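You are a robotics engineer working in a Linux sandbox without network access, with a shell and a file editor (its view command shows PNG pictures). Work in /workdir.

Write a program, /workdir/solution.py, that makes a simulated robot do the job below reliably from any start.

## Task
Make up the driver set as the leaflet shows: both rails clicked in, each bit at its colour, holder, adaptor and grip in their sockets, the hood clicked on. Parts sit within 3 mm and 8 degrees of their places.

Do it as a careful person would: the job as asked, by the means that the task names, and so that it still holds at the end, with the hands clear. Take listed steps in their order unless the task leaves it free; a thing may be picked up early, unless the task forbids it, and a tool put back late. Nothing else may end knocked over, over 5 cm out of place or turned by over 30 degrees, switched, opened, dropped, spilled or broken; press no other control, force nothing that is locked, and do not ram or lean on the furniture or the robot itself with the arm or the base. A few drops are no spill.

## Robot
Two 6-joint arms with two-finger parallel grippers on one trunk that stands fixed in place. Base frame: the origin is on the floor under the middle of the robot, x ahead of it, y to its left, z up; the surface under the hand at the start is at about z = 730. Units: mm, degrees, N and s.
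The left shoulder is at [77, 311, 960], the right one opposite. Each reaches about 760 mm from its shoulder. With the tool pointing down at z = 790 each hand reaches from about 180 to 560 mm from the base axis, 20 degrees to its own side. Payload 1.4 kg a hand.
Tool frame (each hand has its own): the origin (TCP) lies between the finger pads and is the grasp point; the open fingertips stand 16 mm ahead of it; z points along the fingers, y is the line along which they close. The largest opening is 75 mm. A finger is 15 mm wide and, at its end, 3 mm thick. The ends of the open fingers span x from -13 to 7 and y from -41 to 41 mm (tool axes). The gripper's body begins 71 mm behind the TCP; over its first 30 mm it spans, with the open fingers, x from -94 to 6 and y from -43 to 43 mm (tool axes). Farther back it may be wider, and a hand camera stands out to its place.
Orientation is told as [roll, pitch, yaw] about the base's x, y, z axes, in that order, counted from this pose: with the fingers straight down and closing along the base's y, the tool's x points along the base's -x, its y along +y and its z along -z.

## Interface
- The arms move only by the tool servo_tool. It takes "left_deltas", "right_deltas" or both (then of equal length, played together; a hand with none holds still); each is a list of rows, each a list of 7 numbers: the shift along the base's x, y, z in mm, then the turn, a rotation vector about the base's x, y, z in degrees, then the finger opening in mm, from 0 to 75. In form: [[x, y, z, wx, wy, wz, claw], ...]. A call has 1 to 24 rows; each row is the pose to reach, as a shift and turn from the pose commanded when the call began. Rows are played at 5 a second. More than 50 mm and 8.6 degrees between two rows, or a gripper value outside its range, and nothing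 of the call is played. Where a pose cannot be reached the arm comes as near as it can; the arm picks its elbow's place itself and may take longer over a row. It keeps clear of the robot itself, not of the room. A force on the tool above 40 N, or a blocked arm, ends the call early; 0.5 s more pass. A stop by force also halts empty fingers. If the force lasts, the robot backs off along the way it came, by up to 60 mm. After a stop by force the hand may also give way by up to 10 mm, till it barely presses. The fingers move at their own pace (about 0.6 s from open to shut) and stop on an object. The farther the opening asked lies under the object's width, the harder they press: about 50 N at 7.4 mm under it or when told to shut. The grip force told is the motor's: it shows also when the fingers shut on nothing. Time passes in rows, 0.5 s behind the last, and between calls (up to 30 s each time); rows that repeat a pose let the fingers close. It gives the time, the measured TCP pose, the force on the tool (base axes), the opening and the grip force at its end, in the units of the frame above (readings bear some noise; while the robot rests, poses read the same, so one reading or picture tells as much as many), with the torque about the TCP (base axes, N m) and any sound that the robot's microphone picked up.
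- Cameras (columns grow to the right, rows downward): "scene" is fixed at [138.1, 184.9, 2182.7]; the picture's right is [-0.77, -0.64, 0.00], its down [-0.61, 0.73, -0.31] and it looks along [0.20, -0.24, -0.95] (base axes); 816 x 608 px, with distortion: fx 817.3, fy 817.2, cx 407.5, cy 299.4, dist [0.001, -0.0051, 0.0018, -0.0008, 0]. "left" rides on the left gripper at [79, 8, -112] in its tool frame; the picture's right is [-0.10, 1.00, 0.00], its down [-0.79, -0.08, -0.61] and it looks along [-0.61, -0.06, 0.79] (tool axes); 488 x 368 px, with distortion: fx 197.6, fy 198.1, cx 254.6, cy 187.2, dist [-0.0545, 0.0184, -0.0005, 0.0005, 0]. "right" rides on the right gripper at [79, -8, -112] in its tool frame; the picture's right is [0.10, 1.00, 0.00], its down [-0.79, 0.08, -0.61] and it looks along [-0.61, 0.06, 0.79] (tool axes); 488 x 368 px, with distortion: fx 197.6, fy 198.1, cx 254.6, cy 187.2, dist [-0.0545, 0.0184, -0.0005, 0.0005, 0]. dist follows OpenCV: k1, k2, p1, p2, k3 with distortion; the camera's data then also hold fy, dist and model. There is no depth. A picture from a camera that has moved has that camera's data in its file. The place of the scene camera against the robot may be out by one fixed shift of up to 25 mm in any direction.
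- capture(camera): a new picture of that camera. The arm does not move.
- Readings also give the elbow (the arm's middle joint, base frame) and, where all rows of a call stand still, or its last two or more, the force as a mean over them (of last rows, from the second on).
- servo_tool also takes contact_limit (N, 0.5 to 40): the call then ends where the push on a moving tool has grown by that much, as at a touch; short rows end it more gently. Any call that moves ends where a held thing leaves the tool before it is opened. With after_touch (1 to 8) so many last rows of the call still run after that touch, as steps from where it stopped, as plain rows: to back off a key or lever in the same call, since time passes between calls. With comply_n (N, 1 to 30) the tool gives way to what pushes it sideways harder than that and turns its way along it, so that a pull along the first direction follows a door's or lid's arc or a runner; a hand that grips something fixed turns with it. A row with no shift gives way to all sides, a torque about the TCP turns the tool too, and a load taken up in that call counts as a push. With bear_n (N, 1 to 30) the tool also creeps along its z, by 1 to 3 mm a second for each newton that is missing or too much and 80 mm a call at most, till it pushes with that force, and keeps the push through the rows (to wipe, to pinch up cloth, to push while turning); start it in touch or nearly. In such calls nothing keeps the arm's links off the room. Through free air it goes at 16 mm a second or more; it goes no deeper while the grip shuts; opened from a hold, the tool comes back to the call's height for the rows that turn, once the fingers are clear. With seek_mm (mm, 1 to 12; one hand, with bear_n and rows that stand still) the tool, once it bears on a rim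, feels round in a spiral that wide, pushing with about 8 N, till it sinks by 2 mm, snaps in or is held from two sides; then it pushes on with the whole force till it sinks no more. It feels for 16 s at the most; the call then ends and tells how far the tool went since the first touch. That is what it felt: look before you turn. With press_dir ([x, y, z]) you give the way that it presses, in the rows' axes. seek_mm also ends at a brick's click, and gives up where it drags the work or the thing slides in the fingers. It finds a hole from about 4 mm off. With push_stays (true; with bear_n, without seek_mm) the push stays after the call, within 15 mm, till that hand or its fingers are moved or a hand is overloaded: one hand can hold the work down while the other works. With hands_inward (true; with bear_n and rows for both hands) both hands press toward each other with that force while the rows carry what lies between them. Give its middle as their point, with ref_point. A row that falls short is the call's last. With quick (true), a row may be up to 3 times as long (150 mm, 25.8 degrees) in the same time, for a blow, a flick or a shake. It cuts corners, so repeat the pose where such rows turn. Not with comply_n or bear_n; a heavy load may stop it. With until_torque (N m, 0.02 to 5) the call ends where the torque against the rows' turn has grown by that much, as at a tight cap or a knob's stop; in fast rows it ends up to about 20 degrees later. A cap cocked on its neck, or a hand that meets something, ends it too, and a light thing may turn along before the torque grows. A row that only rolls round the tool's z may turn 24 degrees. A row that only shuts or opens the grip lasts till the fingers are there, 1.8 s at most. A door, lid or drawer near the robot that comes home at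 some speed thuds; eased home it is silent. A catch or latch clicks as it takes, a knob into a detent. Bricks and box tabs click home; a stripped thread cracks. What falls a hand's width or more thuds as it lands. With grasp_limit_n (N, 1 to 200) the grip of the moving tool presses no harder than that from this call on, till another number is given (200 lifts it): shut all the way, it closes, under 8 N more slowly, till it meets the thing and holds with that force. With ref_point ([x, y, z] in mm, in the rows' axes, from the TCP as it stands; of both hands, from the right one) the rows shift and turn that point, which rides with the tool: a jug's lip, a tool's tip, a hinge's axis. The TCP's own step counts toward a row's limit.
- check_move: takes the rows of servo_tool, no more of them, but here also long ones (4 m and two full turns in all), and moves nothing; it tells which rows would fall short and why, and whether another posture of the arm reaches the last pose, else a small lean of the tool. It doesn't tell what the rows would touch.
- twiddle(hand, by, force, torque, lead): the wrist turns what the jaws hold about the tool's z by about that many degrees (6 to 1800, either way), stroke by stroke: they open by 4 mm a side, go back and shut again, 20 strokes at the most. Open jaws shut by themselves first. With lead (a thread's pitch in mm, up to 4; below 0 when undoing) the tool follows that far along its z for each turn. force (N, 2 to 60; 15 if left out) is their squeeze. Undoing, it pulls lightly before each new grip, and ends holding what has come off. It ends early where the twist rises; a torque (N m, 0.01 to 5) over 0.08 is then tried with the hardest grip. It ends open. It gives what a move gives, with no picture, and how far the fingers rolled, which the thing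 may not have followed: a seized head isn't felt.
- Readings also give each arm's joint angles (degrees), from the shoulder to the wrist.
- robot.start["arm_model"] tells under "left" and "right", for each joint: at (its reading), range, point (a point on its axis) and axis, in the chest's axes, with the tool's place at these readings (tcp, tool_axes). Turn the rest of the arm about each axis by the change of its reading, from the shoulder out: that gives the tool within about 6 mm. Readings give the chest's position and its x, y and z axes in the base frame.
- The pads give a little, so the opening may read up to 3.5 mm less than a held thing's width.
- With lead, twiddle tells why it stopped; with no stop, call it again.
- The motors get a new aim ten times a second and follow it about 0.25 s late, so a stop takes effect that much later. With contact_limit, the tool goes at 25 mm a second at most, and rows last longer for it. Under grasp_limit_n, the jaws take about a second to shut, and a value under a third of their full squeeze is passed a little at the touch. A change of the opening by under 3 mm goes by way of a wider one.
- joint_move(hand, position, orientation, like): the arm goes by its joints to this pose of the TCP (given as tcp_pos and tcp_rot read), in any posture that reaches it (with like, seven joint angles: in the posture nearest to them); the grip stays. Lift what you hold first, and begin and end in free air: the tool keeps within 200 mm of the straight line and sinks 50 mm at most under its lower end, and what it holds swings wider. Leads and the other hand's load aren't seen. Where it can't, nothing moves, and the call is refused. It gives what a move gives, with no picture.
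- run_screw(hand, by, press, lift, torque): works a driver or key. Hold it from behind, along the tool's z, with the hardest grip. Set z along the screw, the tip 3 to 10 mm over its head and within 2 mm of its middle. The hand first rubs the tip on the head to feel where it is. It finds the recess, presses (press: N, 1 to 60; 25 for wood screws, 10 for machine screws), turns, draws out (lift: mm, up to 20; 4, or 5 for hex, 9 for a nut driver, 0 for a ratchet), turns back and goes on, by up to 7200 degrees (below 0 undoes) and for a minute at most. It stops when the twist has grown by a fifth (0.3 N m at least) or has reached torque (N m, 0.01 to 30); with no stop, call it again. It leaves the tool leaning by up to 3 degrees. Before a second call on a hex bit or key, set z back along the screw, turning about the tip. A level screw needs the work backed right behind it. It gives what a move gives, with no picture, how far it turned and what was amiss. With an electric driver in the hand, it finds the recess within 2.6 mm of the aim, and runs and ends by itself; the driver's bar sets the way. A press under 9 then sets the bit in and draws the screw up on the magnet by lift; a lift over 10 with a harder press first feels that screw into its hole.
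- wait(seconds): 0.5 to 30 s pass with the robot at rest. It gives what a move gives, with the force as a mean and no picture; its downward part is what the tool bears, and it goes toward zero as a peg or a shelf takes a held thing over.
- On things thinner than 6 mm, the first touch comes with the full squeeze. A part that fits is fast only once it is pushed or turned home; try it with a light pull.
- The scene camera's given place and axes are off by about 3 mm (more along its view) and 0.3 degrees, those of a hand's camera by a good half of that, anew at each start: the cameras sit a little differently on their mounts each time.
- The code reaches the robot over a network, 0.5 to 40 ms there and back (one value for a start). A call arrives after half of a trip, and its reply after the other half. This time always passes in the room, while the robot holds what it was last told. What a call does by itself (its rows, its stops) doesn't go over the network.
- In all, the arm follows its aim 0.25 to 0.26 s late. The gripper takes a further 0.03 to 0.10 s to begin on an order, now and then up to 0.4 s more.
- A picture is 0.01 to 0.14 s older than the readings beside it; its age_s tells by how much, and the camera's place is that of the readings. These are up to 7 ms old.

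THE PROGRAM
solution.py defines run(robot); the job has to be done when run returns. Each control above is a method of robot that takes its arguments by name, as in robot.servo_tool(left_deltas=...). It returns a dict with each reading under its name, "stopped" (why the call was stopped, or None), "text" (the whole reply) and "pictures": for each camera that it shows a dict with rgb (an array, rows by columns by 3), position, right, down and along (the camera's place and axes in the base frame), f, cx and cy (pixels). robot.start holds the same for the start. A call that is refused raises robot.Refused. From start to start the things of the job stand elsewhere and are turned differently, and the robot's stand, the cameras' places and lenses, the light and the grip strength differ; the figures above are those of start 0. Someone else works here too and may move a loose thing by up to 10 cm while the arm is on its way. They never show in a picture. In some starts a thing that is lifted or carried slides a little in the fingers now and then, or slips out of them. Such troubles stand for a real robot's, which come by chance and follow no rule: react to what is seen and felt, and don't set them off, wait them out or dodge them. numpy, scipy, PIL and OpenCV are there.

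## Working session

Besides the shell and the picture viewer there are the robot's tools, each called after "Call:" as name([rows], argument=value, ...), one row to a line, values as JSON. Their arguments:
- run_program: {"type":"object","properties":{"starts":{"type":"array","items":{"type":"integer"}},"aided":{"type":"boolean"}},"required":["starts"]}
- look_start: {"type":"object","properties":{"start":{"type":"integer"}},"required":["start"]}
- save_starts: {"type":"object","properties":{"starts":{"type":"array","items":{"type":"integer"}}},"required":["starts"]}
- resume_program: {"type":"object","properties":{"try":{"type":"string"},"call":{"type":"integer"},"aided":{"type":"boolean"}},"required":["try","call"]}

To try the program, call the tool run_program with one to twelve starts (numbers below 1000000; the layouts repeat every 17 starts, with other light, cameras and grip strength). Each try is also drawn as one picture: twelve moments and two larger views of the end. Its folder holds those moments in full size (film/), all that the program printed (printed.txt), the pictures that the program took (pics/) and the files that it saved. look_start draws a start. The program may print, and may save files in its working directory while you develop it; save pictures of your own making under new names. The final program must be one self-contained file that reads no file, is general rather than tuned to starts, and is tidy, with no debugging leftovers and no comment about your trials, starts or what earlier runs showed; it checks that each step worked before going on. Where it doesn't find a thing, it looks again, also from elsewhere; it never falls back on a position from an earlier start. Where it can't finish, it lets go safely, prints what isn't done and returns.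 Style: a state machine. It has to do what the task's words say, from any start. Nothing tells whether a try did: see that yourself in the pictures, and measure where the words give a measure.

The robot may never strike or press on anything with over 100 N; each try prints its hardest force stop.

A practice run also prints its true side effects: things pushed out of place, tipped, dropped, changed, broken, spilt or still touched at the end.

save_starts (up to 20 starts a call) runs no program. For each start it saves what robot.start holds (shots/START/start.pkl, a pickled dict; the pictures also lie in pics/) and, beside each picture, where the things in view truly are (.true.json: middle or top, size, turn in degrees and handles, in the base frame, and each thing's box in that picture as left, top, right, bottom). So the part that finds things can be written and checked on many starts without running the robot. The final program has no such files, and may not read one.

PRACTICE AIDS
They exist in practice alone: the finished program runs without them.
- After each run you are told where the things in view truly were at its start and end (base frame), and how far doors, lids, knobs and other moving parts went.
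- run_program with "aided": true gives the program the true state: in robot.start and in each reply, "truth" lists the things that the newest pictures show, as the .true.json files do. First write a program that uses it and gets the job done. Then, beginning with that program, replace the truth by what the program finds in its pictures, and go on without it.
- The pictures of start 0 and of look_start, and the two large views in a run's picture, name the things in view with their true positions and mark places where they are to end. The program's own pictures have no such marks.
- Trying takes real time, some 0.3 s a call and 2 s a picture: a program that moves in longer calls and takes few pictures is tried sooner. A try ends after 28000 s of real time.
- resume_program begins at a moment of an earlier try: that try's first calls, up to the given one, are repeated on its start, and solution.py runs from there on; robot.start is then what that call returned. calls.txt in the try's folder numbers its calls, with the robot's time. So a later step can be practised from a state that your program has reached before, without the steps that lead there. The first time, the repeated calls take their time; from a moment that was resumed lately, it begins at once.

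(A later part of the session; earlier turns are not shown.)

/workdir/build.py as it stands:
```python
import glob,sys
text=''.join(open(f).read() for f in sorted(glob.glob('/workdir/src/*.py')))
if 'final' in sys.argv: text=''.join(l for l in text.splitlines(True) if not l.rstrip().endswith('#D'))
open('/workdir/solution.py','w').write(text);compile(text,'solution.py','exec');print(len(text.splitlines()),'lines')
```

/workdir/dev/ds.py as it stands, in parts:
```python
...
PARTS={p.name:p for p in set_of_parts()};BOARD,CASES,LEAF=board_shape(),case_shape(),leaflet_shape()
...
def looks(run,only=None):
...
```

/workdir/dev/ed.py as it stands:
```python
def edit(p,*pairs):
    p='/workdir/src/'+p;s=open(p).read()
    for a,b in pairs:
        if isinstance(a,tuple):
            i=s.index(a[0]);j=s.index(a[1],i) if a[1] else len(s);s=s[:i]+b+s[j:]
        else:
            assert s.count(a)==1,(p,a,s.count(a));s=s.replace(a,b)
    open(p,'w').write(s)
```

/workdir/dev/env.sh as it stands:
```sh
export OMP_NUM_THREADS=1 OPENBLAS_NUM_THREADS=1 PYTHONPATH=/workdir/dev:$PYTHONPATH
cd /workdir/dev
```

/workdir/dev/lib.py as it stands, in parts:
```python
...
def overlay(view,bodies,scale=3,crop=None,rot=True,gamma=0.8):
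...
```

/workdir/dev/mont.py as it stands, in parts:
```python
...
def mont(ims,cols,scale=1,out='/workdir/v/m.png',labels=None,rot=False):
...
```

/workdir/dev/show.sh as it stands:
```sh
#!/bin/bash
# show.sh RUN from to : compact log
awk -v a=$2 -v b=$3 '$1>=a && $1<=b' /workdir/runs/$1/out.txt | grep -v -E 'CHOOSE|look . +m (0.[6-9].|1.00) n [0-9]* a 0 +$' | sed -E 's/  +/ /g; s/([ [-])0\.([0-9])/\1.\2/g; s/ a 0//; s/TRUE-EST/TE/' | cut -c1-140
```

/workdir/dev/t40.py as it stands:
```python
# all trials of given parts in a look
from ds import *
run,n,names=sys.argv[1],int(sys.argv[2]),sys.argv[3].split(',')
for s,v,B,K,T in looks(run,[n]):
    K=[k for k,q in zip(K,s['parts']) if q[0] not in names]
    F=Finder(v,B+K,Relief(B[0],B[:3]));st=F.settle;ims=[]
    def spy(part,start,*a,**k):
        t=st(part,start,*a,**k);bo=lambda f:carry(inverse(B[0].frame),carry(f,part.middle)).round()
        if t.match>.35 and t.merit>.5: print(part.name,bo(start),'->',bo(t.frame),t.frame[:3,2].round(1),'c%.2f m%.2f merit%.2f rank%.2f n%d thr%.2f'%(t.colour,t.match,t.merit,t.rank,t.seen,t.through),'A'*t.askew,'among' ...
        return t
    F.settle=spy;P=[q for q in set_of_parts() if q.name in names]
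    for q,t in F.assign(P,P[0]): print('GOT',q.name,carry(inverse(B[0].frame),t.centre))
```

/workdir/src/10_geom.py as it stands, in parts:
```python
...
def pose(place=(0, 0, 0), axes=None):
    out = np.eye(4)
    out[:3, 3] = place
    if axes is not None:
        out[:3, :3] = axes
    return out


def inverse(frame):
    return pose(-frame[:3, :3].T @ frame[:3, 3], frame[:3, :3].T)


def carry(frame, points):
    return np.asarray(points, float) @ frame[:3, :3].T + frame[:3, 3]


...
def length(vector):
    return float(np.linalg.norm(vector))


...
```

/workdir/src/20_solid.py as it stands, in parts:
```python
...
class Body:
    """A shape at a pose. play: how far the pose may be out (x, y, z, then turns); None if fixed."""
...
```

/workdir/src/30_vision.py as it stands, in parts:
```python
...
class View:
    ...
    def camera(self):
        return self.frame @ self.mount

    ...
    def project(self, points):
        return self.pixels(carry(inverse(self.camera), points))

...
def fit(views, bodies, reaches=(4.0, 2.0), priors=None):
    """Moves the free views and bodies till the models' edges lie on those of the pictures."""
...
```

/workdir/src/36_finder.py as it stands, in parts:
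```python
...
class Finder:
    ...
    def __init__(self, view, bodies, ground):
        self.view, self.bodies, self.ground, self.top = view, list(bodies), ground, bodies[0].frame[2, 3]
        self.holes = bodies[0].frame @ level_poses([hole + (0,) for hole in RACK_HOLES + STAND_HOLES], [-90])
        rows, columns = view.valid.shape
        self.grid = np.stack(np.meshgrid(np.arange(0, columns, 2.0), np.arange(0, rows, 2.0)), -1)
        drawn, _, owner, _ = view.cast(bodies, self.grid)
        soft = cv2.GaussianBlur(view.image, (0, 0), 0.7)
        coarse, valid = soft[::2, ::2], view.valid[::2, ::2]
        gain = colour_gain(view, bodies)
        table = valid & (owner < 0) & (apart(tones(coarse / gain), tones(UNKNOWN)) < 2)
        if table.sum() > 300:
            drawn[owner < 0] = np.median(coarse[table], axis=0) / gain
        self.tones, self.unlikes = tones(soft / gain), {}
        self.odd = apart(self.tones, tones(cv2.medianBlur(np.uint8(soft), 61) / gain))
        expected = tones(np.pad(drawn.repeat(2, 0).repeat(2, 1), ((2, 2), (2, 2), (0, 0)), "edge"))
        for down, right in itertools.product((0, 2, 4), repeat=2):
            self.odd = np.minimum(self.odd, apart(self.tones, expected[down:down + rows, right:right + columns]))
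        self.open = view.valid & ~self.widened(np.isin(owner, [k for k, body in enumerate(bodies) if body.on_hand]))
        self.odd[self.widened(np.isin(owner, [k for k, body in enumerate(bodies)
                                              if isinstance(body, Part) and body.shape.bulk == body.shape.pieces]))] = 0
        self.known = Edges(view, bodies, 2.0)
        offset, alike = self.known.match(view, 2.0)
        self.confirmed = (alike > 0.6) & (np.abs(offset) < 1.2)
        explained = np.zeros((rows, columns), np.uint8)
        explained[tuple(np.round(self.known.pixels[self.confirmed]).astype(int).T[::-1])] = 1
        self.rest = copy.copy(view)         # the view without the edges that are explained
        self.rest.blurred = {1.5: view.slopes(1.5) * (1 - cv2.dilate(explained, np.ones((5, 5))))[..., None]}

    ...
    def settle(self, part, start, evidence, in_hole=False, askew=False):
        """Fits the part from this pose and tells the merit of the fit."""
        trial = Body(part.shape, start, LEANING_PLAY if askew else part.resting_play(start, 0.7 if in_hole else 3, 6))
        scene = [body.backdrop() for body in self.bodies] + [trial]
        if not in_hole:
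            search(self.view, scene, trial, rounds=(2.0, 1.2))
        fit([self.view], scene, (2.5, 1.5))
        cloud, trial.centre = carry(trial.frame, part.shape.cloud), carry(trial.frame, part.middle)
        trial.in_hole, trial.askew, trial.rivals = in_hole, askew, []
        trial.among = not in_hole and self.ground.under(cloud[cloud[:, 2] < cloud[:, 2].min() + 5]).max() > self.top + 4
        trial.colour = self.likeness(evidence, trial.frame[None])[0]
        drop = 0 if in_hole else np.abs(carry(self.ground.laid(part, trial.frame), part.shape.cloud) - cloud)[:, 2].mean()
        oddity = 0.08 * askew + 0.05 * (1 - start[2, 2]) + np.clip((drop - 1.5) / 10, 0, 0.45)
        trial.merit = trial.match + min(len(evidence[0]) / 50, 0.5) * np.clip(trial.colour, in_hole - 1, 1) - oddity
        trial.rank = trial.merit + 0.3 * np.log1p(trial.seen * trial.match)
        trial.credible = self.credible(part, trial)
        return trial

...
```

```bash
. /workdir/dev/env.sh; t() { for a in "022_start14 15" "022_start14 33" "022_start31 33" "022_start8 110" "022_start8 21" "021_start15 15" "021_start15 27" "021_start15 29" "021_start15 32"; do echo "== $a"; python3 t40.py $a rail | sort -t'k' -k2 -r | awk '/GOT/ || n++<3' | cut -c1-130; done; }; t > /tmp/a.txt; cat /tmp/a.txt; cp /workdir/src/36_finder.py /tmp/36.bak; python3 - <<'E'
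from ed import edit
edit('36_finder.py',("        self.rest.blurred = {1.5","        self.rest.valid = view.valid & (cv2.dilate(explained, np.ones((3, 3))) == 0)\n        self.rest.blurred = {1.5"),
("        fit([self.view], scene, (2.5, 1.5))\n        cloud","        fit([self.view if in_hole else self.rest], scene, (2.5, 1.5))\n        cloud"))
E
echo; echo AFTER; t
```

```text
== 022_start14 15
rail [212.  17.  -2.] -> [209.  17.  -2.] [ 1.  -0.2 -0. ] c1.13 m0.58 merit1.03 rank2.21 n86 thr0.00   True
rail [194.  12.   4.] -> [193.  17.   3.] [ 0.8 -0.4 -0.4] c1.17 m0.71 merit0.92 rank2.17 n89 thr0.19 A  True
rail [194.  12.   4.] -> [193.  17.   3.] [ 0.8 -0.4 -0.4] c1.17 m0.71 merit0.92 rank2.17 n89 thr0.19 A  True
GOT rail [209.19  17.11  -1.94]
== 022_start14 33
rail [ 71. -27.   7.] -> [ 71. -27.   7.] [ 0. -0.  1.] c1.01 m0.78 merit1.28 rank2.82 n213 thr0.00   True
rail [ 71. -27.   7.] -> [ 71. -27.   7.] [ 0. -0.  1.] c1.01 m0.78 merit1.28 rank2.82 n213 thr0.00   True
rail [ 71. -27.   7.] -> [ 71. -27.   7.] [-0. -0. -1.] c0.98 m0.88 merit1.27 rank2.70 n133 thr0.00   True
GOT rail [190.64  11.74   5.42]
GOT rail [ 70.86 -27.43   7.12]
== 022_start31 33
rail [ 69. -28.   7.] -> [ 71. -28.   7.] [-0. -0.  1.] c0.96 m0.82 merit1.31 rank2.86 n215 thr0.00   True
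rail [ 69. -28.   7.] -> [ 71. -28.   7.] [-0. -0.  1.] c0.96 m0.82 merit1.31 rank2.86 n215 thr0.00   True
rail [ 69. -28.   7.] -> [ 71. -27.   7.] [ 0.  0. -1.] c0.95 m0.97 merit1.35 rank2.81 n131 thr0.00   True
GOT rail [192.9   12.32   4.04]
GOT rail [ 70.92 -27.63   7.05]
== 022_start8 110
rail [187.  48.   4.] -> [187.  50.   5.] [-0.6 -0.  -0.8] c1.16 m0.82 merit1.14 rank2.33 n62 thr0.00 A  True
rail [187.  48.   4.] -> [189.  50.   3.] [ 0.8 -0.1 -0.6] c1.20 m0.86 merit1.03 rank2.29 n75 thr0.00 A  True
rail [186.  58.   4.] -> [187.  51.   5.] [-0.6  0.  -0.8] c1.16 m0.83 merit1.00 rank2.23 n70 thr0.00 A  True
GOT rail [187.15  49.76   5.36]
== 022_start8 21
rail [147. -60.   7.] -> [148. -55.   7.] [ 0. -0.  1.] c0.45 m0.72 merit0.94 rank2.31 n129 thr0.19   False
rail [147. -60.   7.] -> [148. -55.   7.] [ 0. -0.  1.] c0.45 m0.72 merit0.94 rank2.31 n129 thr0.19   False
rail [147. -60.   7.] -> [148. -55.   7.] [ 0. -0.  1.] c0.45 m0.72 merit0.94 rank2.31 n129 thr0.19   False
GOT rail [  94.01 -248.07    7.91]
== 021_start15 15
rail [172.  65.   7.] -> [173.  66.   7.] [-0. -0.  1.] c0.73 m0.89 merit1.25 rank2.64 n113 thr0.10   True
rail [172.  65.   7.] -> [173.  66.   7.] [-0. -0.  1.] c0.73 m0.89 merit1.25 rank2.64 n113 thr0.10   True
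rail [159.  54.   7.] -> [174.  66.   7.] [-0. -0. -1.] c0.70 m0.85 merit1.10 rank2.35 n75 thr0.12   True
GOT rail [184.62 -23.86   5.47]
GOT rail [173.14  65.57   7.05]
== 021_start15 27
rail [165.  60.   7.] -> [173.  66.   7.] [0. 0. 1.] c0.66 m0.89 merit1.21 rank2.61 n117 thr0.05   True
rail [165.  60.   7.] -> [173.  66.   7.] [0. 0. 1.] c0.66 m0.89 merit1.21 rank2.61 n117 thr0.05   True
rail [165.  60.   8.] -> [171.  65.   8.] [-0.7  0.7 -0. ] c0.67 m0.69 merit0.97 rank2.28 n113 thr0.05   True
GOT rail [183.35 -24.83   6.71]
GOT rail [173.34  65.77   6.96]
== 021_start15 29
rail [169.  68.   7.] -> [173.  66.   7.] [ 0. -0.  1.] c0.95 m0.87 merit1.34 rank2.59 n71 thr0.00   False
rail [169.  68.   7.] -> [173.  66.   7.] [ 0. -0.  1.] c0.95 m0.87 merit1.34 rank2.59 n71 thr0.00   False
rail [188. -27.   5.] -> [191. -29.   6.] [0.4 0.  0.9] c0.42 m0.78 merit0.81 rank2.25 n153 thr0.00 A  True
GOT rail [191.22 -28.7    5.51]
== 021_start15 32
rail [191. -26.   4.] -> [192. -26.   4.] [ 0.3 -0.   0.9] c0.34 m0.80 merit0.89 rank2.39 n183 thr0.00 A  True
rail [191. -26.   4.] -> [192. -26.   4.] [ 0.3 -0.   0.9] c0.34 m0.80 merit0.89 rank2.39 n183 thr0.00 A  True
rail [191. -27.   3.] -> [193. -27.   4.] [ 0.4 -0.   0.9] c0.37 m0.79 merit0.89 rank2.38 n183 thr0.00 A  True
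GOT rail [192.38 -26.43   4.48]

AFTER
== 022_start14 15
rail [193.  16.   5.] -> [193.  17.   3.] [ 0.9 -0.4 -0.3] c1.19 m0.71 merit1.07 rank2.30 n82 thr0.20 A  True
rail [193.  16.   5.] -> [193.  17.   3.] [ 0.9 -0.4 -0.3] c1.19 m0.71 merit1.07 rank2.30 n82 thr0.20 A  True
rail [193.  13.   4.] -> [193.  15.   4.] [-0.3  0.  -0.9] c1.20 m0.68 merit1.01 rank2.21 n80 thr0.00 A  True
GOT rail [193.5   17.21   3.12]
== 022_start14 33
rail [ 71. -27.   7.] -> [ 71. -27.   7.] [ 0. -0.  1.] c1.01 m0.78 merit1.28 rank2.82 n213 thr0.00   True
rail [ 71. -27.   7.] -> [ 71. -27.   7.] [ 0. -0.  1.] c1.01 m0.78 merit1.28 rank2.82 n213 thr0.00   True
rail [ 71. -27.   7.] -> [ 71. -27.   7.] [-0. -0. -1.] c0.98 m0.88 merit1.27 rank2.70 n133 thr0.00   True
GOT rail [193.27  12.56   4.35]
GOT rail [ 70.86 -27.43   7.12]
== 022_start31 33
rail [ 69. -28.   7.] -> [ 71. -28.   7.] [-0. -0.  1.] c0.96 m0.82 merit1.31 rank2.86 n215 thr0.00   True
rail [ 69. -28.   7.] -> [ 71. -28.   7.] [-0. -0.  1.] c0.96 m0.82 merit1.31 rank2.86 n215 thr0.00   True
rail [ 69. -28.   7.] -> [ 71. -27.   7.] [ 0.  0. -1.] c0.95 m0.97 merit1.35 rank2.81 n131 thr0.00   True
GOT rail [194.19  12.65   2.27]
GOT rail [ 70.92 -27.63   7.05]
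== 022_start8 110
rail [ 8. 45. 16.] -> [ 6. 44. 16.] [ 0. -0.  1.] c-0.01 m1.00 merit0.94 rank2.20 n66 thr0.00  among False
rail [ 8. 45. 17.] -> [ 7. 43. 17.] [ 1.  0. -0.] c-0.02 m1.00 merit0.86 rank2.19 n84 thr0.00  among False
rail [ 8. 30. 17.] -> [ 8. 31. 17.] [ 1.  0. -0.] c-0.03 m0.99 merit0.84 rank2.18 n87 thr0.00  among False
GOT rail [187.02  49.89   5.6 ]
== 022_start8 21
rail [136. -49.   7.] -> [135. -37.   7.] [0. 0. 1.] c0.87 m0.99 merit1.42 rank2.78 n94 thr0.00   False
rail [136. -49.   7.] -> [135. -37.   7.] [0. 0. 1.] c0.87 m0.99 merit1.42 rank2.78 n94 thr0.00   False
rail [147. -60.   7.] -> [148. -55.   7.] [ 0. -0.  1.] c0.44 m0.74 merit0.96 rank2.31 n123 thr0.20   False
== 021_start15 15
rail [172.  65.   7.] -> [173.  66.   7.] [-0. -0.  1.] c0.71 m0.89 merit1.24 rank2.60 n104 thr0.10   True
rail [172.  65.   7.] -> [173.  66.   7.] [-0. -0.  1.] c0.71 m0.89 merit1.24 rank2.60 n104 thr0.10   True
rail [172.  65.   8.] -> [172.  66.   8.] [-0.8  0.7 -0. ] c0.74 m0.72 merit1.04 rank2.35 n107 thr0.10   True
GOT rail [183.58 -23.98   6.63]
GOT rail [173.19  65.62   7.05]
== 021_start15 27
rail [168.  62.   7.] -> [173.  66.   7.] [0. 0. 1.] c0.65 m0.89 merit1.22 rank2.61 n114 thr0.05   True
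rail [168.  62.   7.] -> [173.  66.   7.] [0. 0. 1.] c0.65 m0.89 merit1.22 rank2.61 n114 thr0.05   True
rail [168.  62.   8.] -> [171.  65.   8.] [-0.7  0.7 -0. ] c0.67 m0.71 merit1.00 rank2.31 n109 thr0.05   True
GOT rail [173.24  65.71   7.03]
== 021_start15 29
rail [169.  68.   7.] -> [173.  66.   7.] [ 0. -0.  1.] c0.95 m0.88 merit1.36 rank2.60 n70 thr0.00   False
rail [169.  68.   7.] -> [173.  66.   7.] [ 0. -0.  1.] c0.95 m0.88 merit1.36 rank2.60 n70 thr0.00   False
rail [191. -30.   4.] -> [191. -29.   5.] [0.4 0.  0.9] c0.41 m0.79 merit0.83 rank2.26 n147 thr0.00 A  True
GOT rail [191.47 -28.65   5.4 ]
== 021_start15 32
rail [191. -26.   4.] -> [192. -26.   5.] [ 0.3 -0.   0.9] c0.34 m0.80 merit0.89 rank2.38 n181 thr0.00 A  True
rail [191. -26.   4.] -> [192. -26.   5.] [ 0.3 -0.   0.9] c0.34 m0.80 merit0.89 rank2.38 n181 thr0.00 A  True
rail [188. -10.   4.] -> [188.  -6.   4.] [0.4 0.  0.9] c0.36 m0.61 merit0.71 rank2.09 n165 thr0.13 A  True
GOT rail [192.37 -26.43   4.5 ]
```

```bash
cd /workdir; cp /tmp/36.bak src/36_finder.py; echo "dict(setbacks=6,calls=1500,real=3000)" > dev/limit.txt; python3 build.py; rm -rf src_v023; cp -r src src_v023
```

```text
2346 lines
```

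Call:
run_program(starts=[2,3,6,10,11,12,14,16], aided=true)

```text
start 2: the program ran to its end; ended at 858 s after 595 calls; force stops 0; side effects: none; picture: runs/023_start2/film.png
truly, at the start (base frame, mm): red collar bit middle [560.0, 230.0, 765.0], turned -90.0 degrees; orange collar bit middle [500.0, 190.0, 765.0], turned -90.0 degrees; yellow collar bit middle [560.0, 150.0, 765.0], turned -90.0 degrees; green collar bit middle [500.0, 270.0, 765.0], turned -90.0 degrees; blue collar bit middle [500.0, 150.0, 765.0], turned -90.0 degrees; purple collar bit middle [560.0, 190.0, 765.0], turned -90.0 degrees; pink collar bit middle [500.0, 230.0, 765.0], turned -90.0 degrees; white collar bit middle [560.0, 270.0, 765.0], turned -90.0 degrees; silver bit holder middle [485.0, -265.0, 767.0], turned -90.0 degrees; gold socket adaptor middle [411.0, -137.0, 752.0], turned 133.0 degrees; stubby grip middle [401.0, -331.0, 755.0], turned -176.0 degrees; bit rail middle [663.0, 7.0, 747.0], turned -8.0 degrees; bit rail middle [622.0, -50.0, 747.0], turned -19.0 degrees; clear hood middle [561.0, -298.0, 770.0], turned -73.0 degrees; driver case middle [520.0, -30.0, 749.0], turned -90.0 degrees; driver set board middle [560.0, -30.0, 742.0], turned -90.0 degrees
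truly, at the end (base frame, mm): red collar bit middle [526.0, 50.0, 773.0], turned -89.0 degrees; orange collar bit middle [526.0, 29.0, 773.0], turned -91.0 degrees; yellow collar bit middle [526.0, 7.0, 773.0], turned -90.0 degrees; green collar bit middle [526.0, -15.0, 773.0], turned -150.0 degrees; blue collar bit middle [526.0, -44.0, 773.0], turned -30.0 degrees; purple collar bit middle [526.0, -66.0, 773.0], turned -89.0 degrees; pink collar bit middle [526.0, -88.0, 773.0], turned 90.0 degrees; white collar bit middle [526.0, -110.0, 773.0], turned -30.0 degrees; silver bit holder middle [502.0, 30.0, 773.0], turned -29.0 degrees; gold socket adaptor middle [502.0, -30.0, 768.0], turned -157.0 degrees; stubby grip middle [503.0, -90.0, 771.0], turned -106.0 degrees; bit rail middle [526.0, -77.0, 753.0], turned -90.0 degrees; bit rail middle [526.0, 17.0, 753.0], turned 90.0 degrees; clear hood middle [514.0, -30.0, 776.0], turned 90.0 degrees; blue plug middle [508.0, 672.0, 736.0], turned -90.0 degrees
The set is made up.

start 3: the program ran to its end; ended at 671 s after 470 calls; force stops 0; side effects: none; picture: runs/023_start3/film.png
truly, at the start (base frame, mm): red collar bit middle [510.0, 130.0, 765.0], turned -90.0 degrees; orange collar bit middle [450.0, 90.0, 765.0], turned -90.0 degrees; yellow collar bit middle [510.0, 50.0, 765.0], turned -90.0 degrees; green collar bit middle [450.0, 170.0, 765.0], turned -90.0 degrees; blue collar bit middle [450.0, 50.0, 765.0], turned -90.0 degrees; purple collar bit middle [510.0, 90.0, 765.0], turned -90.0 degrees; pink collar bit middle [450.0, 130.0, 765.0], turned -90.0 degrees; white collar bit middle [510.0, 170.0, 765.0], turned -90.0 degrees; silver bit holder middle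 [435.0, -365.0, 767.0], turned -90.0 degrees; gold socket adaptor middle [400.0, -343.0, 762.0], turned 88.0 degrees; stubby grip middle [394.0, -467.0, 765.0], turned 48.0 degrees; bit rail middle [573.0, -48.0, 747.0], turned -105.0 degrees; bit rail middle [627.0, -194.0, 747.0], turned -168.0 degrees; clear hood middle [578.0, -400.0, 770.0], turned 150.0 degrees; driver case middle [470.0, -130.0, 749.0], turned -90.0 degrees; driver set board middle [510.0, -130.0, 742.0], turned -90.0 degrees
truly, at the end (base frame, mm): red collar bit middle [476.0, -50.0, 773.0], turned -154.0 degrees; orange collar bit middle [476.0, -72.0, 773.0], turned -90.0 degrees; yellow collar bit middle [477.0, -94.0, 773.0], turned -29.0 degrees; green collar bit middle [476.0, -116.0, 773.0], turned -29.0 degrees; blue collar bit middle [476.0, -144.0, 773.0], turned -29.0 degrees; purple collar bit middle [476.0, -166.0, 773.0], turned -29.0 degrees; pink collar bit middle [476.0, -188.0, 773.0], turned -30.0 degrees; white collar bit middle [476.0, -210.0, 773.0], turned -88.0 degrees; silver bit holder middle [452.0, -70.0, 773.0], turned -31.0 degrees; gold socket adaptor middle [452.0, -130.0, 768.0], turned 77.0 degrees; stubby grip middle [452.0, -190.0, 771.0], turned 134.0 degrees; bit rail middle [476.0, -177.0, 753.0], turned -90.0 degrees; bit rail middle [476.0, -83.0, 753.0], turned -90.0 degrees; clear hood middle [464.0, -130.0, 776.0], turned -90.0 degrees; blue plug middle [458.0, 572.0, 736.0], turned -90.0 degrees; driver case middle [469.0, -130.0, 749.0], turned -90.0 degrees
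The set is made up.

start 6: the program ran to its end; ended at 697 s after 498 calls; force stops 0; side effects: none; picture: runs/023_start6/film.png
truly, at the start (base frame, mm): red collar bit middle [510.0, 130.0, 765.0], turned -90.0 degrees; orange collar bit middle [450.0, 90.0, 765.0], turned -90.0 degrees; yellow collar bit middle [510.0, 50.0, 765.0], turned -90.0 degrees; green collar bit middle [450.0, 170.0, 765.0], turned -90.0 degrees; blue collar bit middle [450.0, 50.0, 765.0], turned -90.0 degrees; purple collar bit middle [510.0, 90.0, 765.0], turned -90.0 degrees; pink collar bit middle [450.0, 130.0, 765.0], turned -90.0 degrees; white collar bit middle [510.0, 170.0, 765.0], turned -90.0 degrees; silver bit holder middle [435.0, -365.0, 767.0], turned -90.0 degrees; gold socket adaptor middle [375.0, -226.0, 762.0], turned -145.0 degrees; stubby grip middle [476.0, -443.0, 765.0], turned 98.0 degrees; bit rail middle [599.0, 26.0, 747.0], turned 125.0 degrees; bit rail middle [596.0, -180.0, 747.0], turned 165.0 degrees; clear hood middle [530.0, -385.0, 770.0], turned -90.0 degrees; driver case middle [470.0, -130.0, 749.0], turned -90.0 degrees; driver set board middle [510.0, -130.0, 742.0], turned -90.0 degrees
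truly, at the end (base frame, mm): red collar bit middle [476.0, -50.0, 773.0], turned -30.0 degrees; orange collar bit middle [476.0, -72.0, 773.0], turned -90.0 degrees; yellow collar bit middle [476.0, -94.0, 773.0], turned -30.0 degrees; green collar bit middle [476.0, -116.0, 773.0], turned -149.0 degrees; blue collar bit middle [476.0, -144.0, 773.0], turned -30.0 degrees; purple collar bit middle [476.0, -166.0, 773.0], turned -29.0 degrees; pink collar bit middle [476.0, -188.0, 773.0], turned -30.0 degrees; white collar bit middle [476.0, -210.0, 773.0], turned -150.0 degrees; silver bit holder middle [452.0, -70.0, 773.0], turned -30.0 degrees; gold socket adaptor middle [452.0, -130.0, 768.0], turned -154.0 degrees; stubby grip middle [452.0, -190.0, 771.0], turned 87.0 degrees; bit rail middle [476.0, -83.0, 753.0], turned 90.0 degrees; bit rail middle [476.0, -177.0, 753.0], turned -90.0 degrees; clear hood middle [464.0, -130.0, 776.0], turned 90.0 degrees; blue plug middle [458.0, 572.0, 736.0], turned -90.0 degrees; driver case middle [469.0, -130.0, 749.0], turned -90.0 degrees
The set is made up.

start 10: the program ran to its end; ended at 699 s after 478 calls; force stops 0; side effects: none; picture: runs/023_start10/film.png
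truly, at the start (base frame, mm): red collar bit middle [510.0, 230.0, 765.0], turned -90.0 degrees; orange collar bit middle [450.0, 190.0, 765.0], turned -90.0 degrees; yellow collar bit middle [510.0, 150.0, 765.0], turned -90.0 degrees; green collar bit middle [450.0, 270.0, 765.0], turned -90.0 degrees; blue collar bit middle [450.0, 150.0, 765.0], turned -90.0 degrees; purple collar bit middle [510.0, 190.0, 765.0], turned -90.0 degrees; pink collar bit middle [450.0, 230.0, 765.0], turned -90.0 degrees; white collar bit middle [510.0, 270.0, 765.0], turned -90.0 degrees; silver bit holder middle [435.0, -265.0, 767.0], turned -90.0 degrees; gold socket adaptor middle [414.0, -212.0, 762.0], turned 146.0 degrees; stubby grip middle [485.0, -425.0, 765.0], turned 3.0 degrees; bit rail middle [638.0, 40.0, 747.0], turned 0.0 degrees; bit rail middle [619.0, -193.0, 747.0], turned 94.0 degrees; clear hood middle [596.0, -338.0, 770.0], turned 2.0 degrees; slip printer middle [625.0, 740.0, 794.0], turned -90.0 degrees
truly, at the end (base frame, mm): red collar bit middle [476.0, 50.0, 773.0], turned -91.0 degrees; orange collar bit middle [476.0, 28.0, 773.0], turned -91.0 degrees; yellow collar bit middle [476.0, 6.0, 773.0], turned -92.0 degrees; green collar bit middle [476.0, -16.0, 773.0], turned -92.0 degrees; blue collar bit middle [476.0, -44.0, 773.0], turned -91.0 degrees; purple collar bit middle [476.0, -66.0, 773.0], turned 148.0 degrees; pink collar bit middle [476.0, -88.0, 773.0], turned 150.0 degrees; white collar bit middle [476.0, -110.0, 773.0], turned -150.0 degrees; silver bit holder middle [452.0, 30.0, 773.0], turned -151.0 degrees; gold socket adaptor middle [452.0, -30.0, 768.0], turned -144.0 degrees; stubby grip middle [452.0, -90.0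, 771.0], turned -88.0 degrees; bit rail middle [476.0, 17.0, 753.0], turned -90.0 degrees; bit rail middle [476.0, -77.0, 753.0], turned 90.0 degrees; clear hood middle [464.0, -30.0, 776.0], turned 90.0 degrees
The set is made up.

start 11: the program ran to its end; ended at 630 s after 424 calls; force stops 0; side effects: none; picture: runs/023_start11/film.png
truly, at the start (base frame, mm): red collar bit middle [510.0, 280.0, 765.0], turned -90.0 degrees; orange collar bit middle [450.0, 240.0, 765.0], turned -90.0 degrees; yellow collar bit middle [510.0, 200.0, 765.0], turned -90.0 degrees; green collar bit middle [450.0, 320.0, 765.0], turned -90.0 degrees; blue collar bit middle [450.0, 200.0, 765.0], turned -90.0 degrees; purple collar bit middle [510.0, 240.0, 765.0], turned -90.0 degrees; pink collar bit middle [450.0, 280.0, 765.0], turned -90.0 degrees; white collar bit middle [510.0, 320.0, 765.0], turned -90.0 degrees; silver bit holder middle [435.0, -215.0, 767.0], turned -90.0 degrees; gold socket adaptor middle [391.0, -97.0, 762.0], turned 104.0 degrees; stubby grip middle [389.0, -304.0, 765.0], turned -168.0 degrees; bit rail middle [572.0, 124.0, 747.0], turned -131.0 degrees; bit rail middle [593.0, -62.0, 747.0], turned -22.0 degrees; clear hood middle [556.0, -258.0, 770.0], turned -48.0 degrees; driver case middle [470.0, 20.0, 749.0], turned -90.0 degrees; driver set board middle [510.0, 20.0, 742.0], turned -90.0 degrees
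truly, at the end (base frame, mm): red collar bit middle [476.0, 100.0, 773.0], turned -91.0 degrees; orange collar bit middle [476.0, 78.0, 773.0], turned -151.0 degrees; yellow collar bit middle [476.0, 56.0, 773.0], turned 151.0 degrees; green collar bit middle [476.0, 34.0, 773.0], turned 150.0 degrees; blue collar bit middle [476.0, 6.0, 773.0], turned -90.0 degrees; purple collar bit middle [477.0, -16.0, 773.0], turned -89.0 degrees; pink collar bit middle [476.0, -38.0, 773.0], turned 150.0 degrees; white collar bit middle [476.0, -61.0, 773.0], turned 148.0 degrees; silver bit holder middle [452.0, 80.0, 773.0], turned -30.0 degrees; gold socket adaptor middle [452.0, 20.0, 768.0], turned 155.0 degrees; stubby grip middle [453.0, -41.0, 771.0], turned -101.0 degrees; bit rail middle [476.0, -27.0, 753.0], turned 90.0 degrees; bit rail middle [476.0, 67.0, 753.0], turned 90.0 degrees; clear hood middle [464.0, 19.0, 776.0], turned 90.0 degrees; blue plug middle [458.0, 722.0, 736.0], turned -90.0 degrees
The set is made up.

start 12: the program ran to its end; ended at 164 s after 75 calls; force stops 0; side effects: none; picture: runs/023_start12/film.png
truly, at the start (base frame, mm): red collar bit middle [560.0, 280.0, 765.0], turned -90.0 degrees; orange collar bit middle [500.0, 240.0, 765.0], turned -90.0 degrees; yellow collar bit middle [560.0, 200.0, 765.0], turned -90.0 degrees; green collar bit middle [500.0, 320.0, 765.0], turned -90.0 degrees; blue collar bit middle [500.0, 200.0, 765.0], turned -90.0 degrees; purple collar bit middle [560.0, 240.0, 765.0], turned -90.0 degrees; pink collar bit middle [500.0, 280.0, 765.0], turned -90.0 degrees; white collar bit middle [560.0, 320.0, 765.0], turned -90.0 degrees; silver bit holder middle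 [485.0, -215.0, 767.0], turned -90.0 degrees; gold socket adaptor middle [463.0, -152.0, 762.0], turned 39.0 degrees; stubby grip middle [535.0, -356.0, 765.0], turned -14.0 degrees; bit rail middle [689.0, 104.0, 747.0], turned -113.0 degrees; bit rail middle [686.0, -68.0, 747.0], turned 32.0 degrees; clear hood middle [637.0, -237.0, 770.0], turned 179.0 degrees; driver case middle [520.0, 20.0, 749.0], turned -90.0 degrees; driver set board middle [560.0, 20.0, 742.0], turned -90.0 degrees
truly, at the end (base frame, mm): red collar bit middle [560.0, 280.0, 765.0], turned -90.0 degrees; orange collar bit middle [500.0, 240.0, 765.0], turned -90.0 degrees; yellow collar bit middle [560.0, 200.0, 765.0], turned -90.0 degrees; green collar bit middle [500.0, 320.0, 765.0], turned -90.0 degrees; blue collar bit middle [500.0, 200.0, 765.0], turned -90.0 degrees; purple collar bit middle [560.0, 240.0, 765.0], turned -90.0 degrees; pink collar bit middle [500.0, 280.0, 765.0], turned -90.0 degrees; white collar bit middle [560.0, 320.0, 765.0], turned -90.0 degrees; silver bit holder middle [485.0, -215.0, 767.0], turned -90.0 degrees; gold socket adaptor middle [463.0, -152.0, 762.0], turned 39.0 degrees; stubby grip middle [535.0, -356.0, 765.0], turned -14.0 degrees; bit rail middle [734.0, 70.0, 737.0], turned -90.0 degrees; bit rail middle [686.0, -68.0, 747.0], turned 32.0 degrees; clear hood middle [637.0, -237.0, 770.0], turned 179.0 degrees
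Not in place: rail, rail, red bit, orange bit, yellow bit, green bit, blue bit, purple bit, pink bit, white bit, holder, adaptor, grip, hood

start 14: the program ran to its end; ended at 222 s after 98 calls; force stops 0; side effects: none; picture: runs/023_start14/film.png
truly, at the start (base frame, mm): red collar bit middle [560.0, 130.0, 765.0], turned -90.0 degrees; orange collar bit middle [500.0, 90.0, 765.0], turned -90.0 degrees; yellow collar bit middle [560.0, 50.0, 765.0], turned -90.0 degrees; green collar bit middle [500.0, 170.0, 765.0], turned -90.0 degrees; blue collar bit middle [500.0, 50.0, 765.0], turned -90.0 degrees; purple collar bit middle [560.0, 90.0, 765.0], turned -90.0 degrees; pink collar bit middle [500.0, 130.0, 765.0], turned -90.0 degrees; white collar bit middle [560.0, 170.0, 765.0], turned -90.0 degrees; silver bit holder middle [485.0, -365.0, 767.0], turned -90.0 degrees; gold socket adaptor middle [469.0, -262.0, 762.0], turned -38.0 degrees; stubby grip middle [478.0, -485.0, 765.0], turned -172.0 degrees; bit rail middle [728.0, -113.0, 738.0], turned -99.0 degrees; bit rail middle [591.0, -157.0, 747.0], turned -91.0 degrees; clear hood middle [609.0, -332.0, 770.0], turned -14.0 degrees; driver case middle [520.0, -130.0, 749.0], turned -90.0 degrees; blue plug middle [508.0, 572.0, 736.0], turned -90.0 degrees
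truly, at the end (base frame, mm): red collar bit middle [560.0, 130.0, 765.0], turned -90.0 degrees; orange collar bit middle [500.0, 90.0, 765.0], turned -90.0 degrees; yellow collar bit middle [560.0, 50.0, 765.0], turned -90.0 degrees; green collar bit middle [500.0, 170.0, 765.0], turned -90.0 degrees; blue collar bit middle [500.0, 50.0, 765.0], turned -90.0 degrees; purple collar bit middle [560.0, 90.0, 765.0], turned -90.0 degrees; pink collar bit middle [500.0, 130.0, 765.0], turned -90.0 degrees; white collar bit middle [560.0, 170.0, 765.0], turned -90.0 degrees; silver bit holder middle [485.0, -365.0, 767.0], turned -90.0 degrees; gold socket adaptor middle [469.0, -262.0, 762.0], turned -38.0 degrees; stubby grip middle [478.0, -485.0, 765.0], turned -172.0 degrees; bit rail middle [728.0, -113.0, 738.0], turned -99.0 degrees; bit rail middle [591.0, -157.0, 747.0], turned -91.0 degrees; clear hood middle [609.0, -332.0, 770.0], turned -14.0 degrees; blue plug middle [508.0, 572.0, 736.0], turned -90.0 degrees; driver case middle [520.0, -130.0, 749.0], turned -90.0 degrees
Not in place: rail, rail, red bit, orange bit, yellow bit, green bit, blue bit, purple bit, pink bit, white bit, holder, adaptor, grip, hood

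start 16: the program ran to its end; ended at 905 s after 661 calls; force stops 0; side effects: none; picture: runs/023_start16/film.png
truly, at the start (base frame, mm): red collar bit middle [510.0, 280.0, 765.0], turned -90.0 degrees; orange collar bit middle [450.0, 240.0, 765.0], turned -90.0 degrees; yellow collar bit middle [510.0, 200.0, 765.0], turned -90.0 degrees; green collar bit middle [450.0, 320.0, 765.0], turned -90.0 degrees; blue collar bit middle [450.0, 200.0, 765.0], turned -90.0 degrees; purple collar bit middle [510.0, 240.0, 765.0], turned -90.0 degrees; pink collar bit middle [450.0, 280.0, 765.0], turned -90.0 degrees; white collar bit middle [510.0, 320.0, 765.0], turned -90.0 degrees; silver bit holder middle [435.0, -215.0, 767.0], turned -90.0 degrees; gold socket adaptor middle [405.0, -183.0, 762.0], turned 144.0 degrees; stubby grip middle [480.0, -302.0, 765.0], turned -69.0 degrees; bit rail middle [630.0, 47.0, 747.0], turned -61.0 degrees; bit rail middle [585.0, -111.0, 747.0], turned 129.0 degrees; clear hood middle [590.0, -268.0, 770.0], turned 84.0 degrees; blue plug middle [458.0, 722.0, 736.0], turned -90.0 degrees; slip printer middle [625.0, 790.0, 794.0], turned -90.0 degrees
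truly, at the end (base frame, mm): red collar bit middle [477.0, 100.0, 773.0], turned -149.0 degrees; orange collar bit middle [477.0, 78.0, 773.0], turned 91.0 degrees; yellow collar bit middle [477.0, 56.0, 773.0], turned 151.0 degrees; green collar bit middle [477.0, 34.0, 773.0], turned -89.0 degrees; blue collar bit middle [478.0, 6.0, 773.0], turned -90.0 degrees; purple collar bit middle [477.0, -16.0, 773.0], turned 150.0 degrees; pink collar bit middle [477.0, -38.0, 773.0], turned -90.0 degrees; white collar bit middle [477.0, -60.0, 773.0], turned 150.0 degrees; silver bit holder middle [453.0, 80.0, 773.0], turned -30.0 degrees; gold socket adaptor middle [453.0, 20.0, 768.0], turned 151.0 degrees; stubby grip middle [454.0, -40.0, 771.0], turned -40.0 degrees; bit rail middle [477.0, 67.0, 753.0], turned -89.0 degrees; bit rail middle [477.0, -27.0, 753.0], turned -90.0 degrees; clear hood middle [465.0, 20.0, 776.0], turned 90.0 degrees; blue plug middle [458.0, 722.0, 736.0], turned -90.0 degrees
The set is made up.
```

```bash
. /workdir/dev/env.sh; ./show.sh 023_start12 15 100; echo; ./show.sh 023_start14 10 100 | head -90
```

```text
16 calib right [-2.0 -1.6 1.06 .12 .00 .10] .86
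17 found rail [166.2 -88.6 7.0] [.00 -.00 1.00] 1.12 .88 False False
17 found hood [118.3 -258.0 30.2] [.00 -.01 1.00] 1.15 .75 False False
17 face [-.00 .00 1.00] .44 .62
17 SURVEY None None
19 found holder [-35.0 -235.0 27.0] [.00 .00 1.00] .59 .94 False True
19 SURVEY None None
21 SURVEY None None
23 found adaptor [-57.1 -171.7 22.5] [-.00 .00 1.00] 1.50 .73 False False
23 FIND grip None
23 SURVEY grip None
26 SURVEY grip None
28 face [-.92 .39 .00] .86 .05
28 face [-.53 .85 -.00] .90 .04
28 SURVEY grip None
31 doubt hood 174.00 .59
31 SURVEY grip None
33 SURVEY grip None
35 SURVEY grip None
37 found grip [15.3 -376.7 24.9] [.00 -.00 1.00] .48 .77 False False
37 APPROACH rail None
37 pick left l20 t-31 False [15.1]
40 doubt rail 167.00 .87
40 found rail [169.1 83.4 7.0] [.00 -.00 1.00] .95 .86 False False
40 GRASP rail left
42 align [-2.5 .13 -2.3 -.03 .03 .06] 2.42
47 trimmed [-.31 -.05 .66 -.01 -.11 .04]
48 floor -10.43 -3.19 [-10.5 4.1 8.1]
49 floor .00 -3.19 [-.70 .30 8.8]
52 shut 17.70 [4.5 -.00 19.8]
53 SETBACK stopped in row 9 (left hand): the held thing left the tool; the commanded pose is now the measured one
53 RECOVER rail left
55 SETBACK the jaws are empty
55 RECOVER rail left
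57 FIND rail left
57 SURVEY rail left
59 found rail [215.4 50.2 -1.9] [-.01 .10 .99] 1.35 .78 True False
59 face [-.10 -.01 .99] .50 1.02
59 face [-.99 -.01 -.10] .80 .07
59 face [-.52 .85 -.00] .91 .10
59 APPROACH rail left
59 pick left l34 t38 False [2.3]
61 doubt rail 131.00 .76
61 found rail [214.7 51.7 -3.0] [.00 -.00 1.00] .38 .76 False False
61 face [-.54 .84 -.00] .72 .06
61 APPROACH rail left
61 FIND rail left
61 SURVEY rail left
63 found rail [215.3 50.3 -3.0] [.00 .00 1.00] 1.22 .88 False False
63 face [-1.00 .00 -.00] .84 .07
63 face [-.52 .85 -.00] .90 .04
63 APPROACH rail left
63 FIND rail left
63 SURVEY rail left
66 found rail [215.1 49.9 -2.9] [-.00 .00 1.00] 1.15 .73 False False
66 face [-1.00 .01 -.00] .83 .05
66 face [-.52 .85 -.00] .89 .06
66 APPROACH rail left
66 FIND rail left
66 SURVEY rail left
68 found rail [215.1 50.2 -2.9] [-.00 .00 1.00] 1.18 .73 False False
68 face [-1.00 .01 -.00] .83 .04
68 face [-.52 .85 -.00] .89 .03
68 APPROACH rail left
68 FIND rail left
68 SURVEY rail left
70 found rail [215.0 50.3 -2.9] [-.00 -.00 1.00] 1.22 .76 False False
70 face [-1.00 .00 .00] .83 .05
70 face [-.52 .85 -.00] .89 .05
70 APPROACH rail left
70 FIND rail left
70 SURVEY rail left
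72 found rail [215.2 50.2 -2.9] [-.00 .00 1.00] 1.21 .79 False False
72 face [-1.00 .00 -.00] .83 .05
72 face [-.52 .85 -.00] .89 .04
72 APPROACH rail left
72 FIND rail left
72 SURVEY rail left
74 found rail [215.1 50.1 -2.9] [-.00 .00 1.00] 1.14 .86 False False
74 face [-1.00 .00 -.00] .83 .05
74 face [-.52 .85 .00] .90 .06
74 FINISH rail left
75 END cpu 43 real 180

14 calib right [-1.7 .18 3.7 .24 .06 -.01] .94
15 found rail [194.4 17.0 2.5] [-.12 .93 -.34] 1.15 .71 True False
15 face [-.86 .37 .34] .87 .13
15 SURVEY None None
17 found rail [70.9 -27.3 6.9] [.00 .00 1.00] 1.22 .80 False False
17 face [-.84 .40 .37] .62 .07
17 face [-.00 .00 1.00] .72 1.54
17 face [-1.00 .02 -.00] .47 .06
17 SURVEY None None
19 found holder [-35.1 -234.9 27.0] [.00 .00 1.00] .14 .94 False True
19 found adaptor [-51.2 -131.8 22.5] [.01 -.00 1.00] 1.47 .56 False False
19 SURVEY None None
21 found hood [90.0 -202.5 30.1] [.00 .00 1.00] 1.39 .86 False False
21 SURVEY None None
23 found grip [-42.1 -355.2 25.0] [-.00 .00 1.00] .36 .93 False False
23 EXAMINE rail None
25 face [-.83 .38 .40] .78 .05
27 face [-.80 .38 .47] .67 .07
29 face [-.79 .39 .47] .89 .06
29 face [-1.00 .02 .00] .54 .05
29 APPROACH rail None
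29 pick right l31 t-29 False [.81]
31 doubt rail 77.00 .12
31 FIND rail right
31 SURVEY rail right
33 found rail [194.2 13.1 1.7] [-.09 .89 -.44] 1.06 .70 True False
33 face [-.85 .30 .44] .80 .08
33 EXAMINE rail right
35 face [-.85 .30 .44] .84 .06
37 face [-.83 .28 .49] .76 .05
39 face [-.83 .26 .50] .95 .04
39 face [-1.00 .02 .00] .55 .04
39 APPROACH rail right
39 FIND rail right
39 SURVEY rail right
41 found rail [194.3 12.9 1.37] [-.10 .89 -.45] 1.12 .70 True False
41 face [-.84 .30 .45] .80 .07
41 EXAMINE rail right
43 face [-.84 .30 .45] .84 .05
45 face [-.82 .28 .50] .75 .07
47 face [-.82 .26 .50] .95 .04
47 face [-1.00 .01 .00] .54 .04
47 APPROACH rail right
47 FIND rail right
47 SURVEY rail right
49 found rail [193.7 12.9 1.5] [-.08 .87 -.48] 1.08 .70 True False
49 face [-.83 .28 .48] .81 .04
49 EXAMINE rail right
51 face [-.83 .29 .47] .85 .08
53 face [-.81 .29 .51] .75 .08
55 face [-.81 .26 .52] .95 .06
55 face [-1.00 .01 .00] .55 .04
55 APPROACH rail right
55 FIND rail right
55 SURVEY rail right
57 found rail [193.4 12.8 1.7] [-.08 .87 -.49] 1.12 .74 True False
57 face [-.83 .28 .49] .82 .06
57 EXAMINE rail right
59 face [-.83 .28 .48] .85 .11
61 face [-.81 .27 .52] .77 .05
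63 face [-.81 .25 .53] .95 .04
63 face [-1.00 .01 -.00] .55 .04
63 APPROACH rail right
63 FIND rail right
63 SURVEY rail right
65 found rail [192.9 12.9 1.6] [-.11 .85 -.51] 1.11 .72 True False
65 face [-.80 .30 .51] .80 .07
65 EXAMINE rail right
67 face [-.81 .30 .51] .84 .03
69 face [-.79 .30 .54] .75 .08
71 face [-.79 .28 .55] .94 .08
71 face [-1.00 .01 -.00] .55 .06
71 APPROACH rail right
71 FIND rail right
71 SURVEY rail right
73 found rail [192.9 12.6 1.8] [-.08 .87 -.49] 1.11 .71 True False
73 face [-.83 .26 .49] .83 .07
73 EXAMINE rail right
75 face [-.83 .28 .48] .85 .06
75 face [-1.00 .01 -.00] .63 .06
77 face [-.80 .29 .52] .75 .05
79 face [-.80 .29 .52] .94 .06
79 face [-1.00 .01 -.00] .54 .04
79 APPROACH rail right
79 FIND rail right
79 SURVEY rail right
81 found rail [193.5 12.4 2.1] [-.08 .89 -.45] 1.10 .73 True False
81 face [-.85 .28 .45] .81 .06
81 EXAMINE rail right
83 doubt hood 55.00 .29
```

```bash
. /workdir/dev/env.sh; cat > t52.py <<'E'
# crops around a board point: raw, logged fit, true pose
from ds import *
run,ks,pt=sys.argv[1],eval(sys.argv[2]),np.array(eval(sys.argv[3]),float);R=int(sys.argv[4]) if len(sys.argv)>4 else 55;ims=[];L=[]
for s,v,B,K,T in looks(run,ks):
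    c=carry(B[0].frame,pt);p=v.project(c);crop=(p[0]-R,p[1]-R*.6,p[0]+R,p[1]+R*.6);sc=220/R
    t=min((x for x in T if x[0]=='rail'),key=lambda x:length(x[1][:3,3]-c))
    far=[Body(BOARD,pose((0,0,-1e4)))]
    ims+=[overlay(v,far,sc,crop),overlay(v,B+K,sc,crop),overlay(v,B+[Body(PARTS['rail'].shape,t[1])],sc,crop)];L+=[s['n']]*3
    print(s['n'],carry(inverse(B[0].frame),v.camera[:3,3]).round(),t[2].get('tilt'),t[2]['yaw'])
mont(ims,3,1,'/workdir/v/a.png',L)
E
python3 t52.py 023_start14 '[15,29,31,33]' '(205,17,0)'; python3 t40.py 023_start14 31 rail | cut -c1-130
```

```text
15 [-45. -15. 139.] 90 -99.0
29 [-34.   2. 158.] 90 -99.0
31 [ 107. -137.  173.] 90 -99.0
33 [-29. -73. 135.] 90 -99.0
rail [ 74. -29.   8.] -> [ 73. -29.   8.] [-1.  0. -0.] c1.05 m0.68 merit1.13 rank2.38 n94 thr0.00   True
rail [ 74. -29.   8.] -> [ 73. -29.   8.] [ 1. -0.  0.] c1.05 m0.62 merit1.07 rank2.47 n166 thr0.00   True
rail [ 74. -29.   7.] -> [ 72. -27.   7.] [ 0. -0. -1.] c1.00 m0.60 merit1.00 rank2.30 n123 thr0.00   True
rail [ 74. -29.   7.] -> [ 72. -28.   7.] [-0. -0.  1.] c1.01 m0.72 merit1.22 rank2.72 n204 thr0.00   True
rail [ 72. -50.   7.] -> [ 71. -50.   7.] [-0.  0.  1.] c1.03 m0.67 merit1.17 rank2.49 n118 thr0.00   False
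rail [ 72. -50.   7.] -> [ 71. -48.   7.] [-0.  0. -1.] c0.99 m0.38 merit0.77 rank1.69 n55 thr0.00   False
rail [ 72. -50.   8.] -> [ 73. -50.   8.] [ 1. -0.  0.] c0.97 m0.44 merit0.88 rank2.07 n114 thr0.00   False
rail [ 73. -56.   8.] -> [ 72. -55.   8.] [ 1. -0.  0.] c1.05 m0.47 merit0.92 rank2.12 n116 thr0.00   False
rail [ 73. -56.   7.] -> [ 71. -56.   7.] [ 0. -0. -1.] c1.07 m0.35 merit0.75 rank1.65 n53 thr0.00   False
rail [ 73. -56.   7.] -> [ 71. -50.   7.] [0. 0. 1.] c0.98 m0.68 merit1.17 rank2.48 n117 thr0.00   False
rail [ 74. -29.   8.] -> [ 73. -29.   8.] [-1.  0. -0.] c1.05 m0.68 merit1.13 rank2.38 n94 thr0.00   True
rail [ 74. -29.   8.] -> [ 73. -29.   8.] [ 1. -0.  0.] c1.05 m0.62 merit1.07 rank2.47 n166 thr0.00   True
rail [ 74. -29.   7.] -> [ 72. -27.   7.] [ 0. -0. -1.] c1.00 m0.60 merit1.00 rank2.30 n123 thr0.00   True
rail [ 74. -29.   7.] -> [ 72. -28.   7.] [-0. -0.  1.] c1.01 m0.72 merit1.22 rank2.72 n204 thr0.00   True
rail [ 72. -50.   7.] -> [ 71. -50.   7.] [-0.  0.  1.] c1.03 m0.67 merit1.17 rank2.49 n118 thr0.00   False
rail [ 72. -50.   7.] -> [ 71. -48.   7.] [-0.  0. -1.] c0.99 m0.38 merit0.77 rank1.69 n55 thr0.00   False
rail [ 72. -50.   8.] -> [ 73. -50.   8.] [ 1. -0.  0.] c0.97 m0.44 merit0.88 rank2.07 n114 thr0.00   False
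rail [ 73. -56.   8.] -> [ 72. -55.   8.] [ 1. -0.  0.] c1.05 m0.47 merit0.92 rank2.12 n116 thr0.00   False
rail [ 73. -56.   7.] -> [ 71. -56.   7.] [ 0. -0. -1.] c1.07 m0.35 merit0.75 rank1.65 n53 thr0.00   False
rail [ 73. -56.   7.] -> [ 71. -50.   7.] [0. 0. 1.] c0.98 m0.68 merit1.17 rank2.48 n117 thr0.00   False
GOT rail [ 71.59 -27.78   6.98]
```

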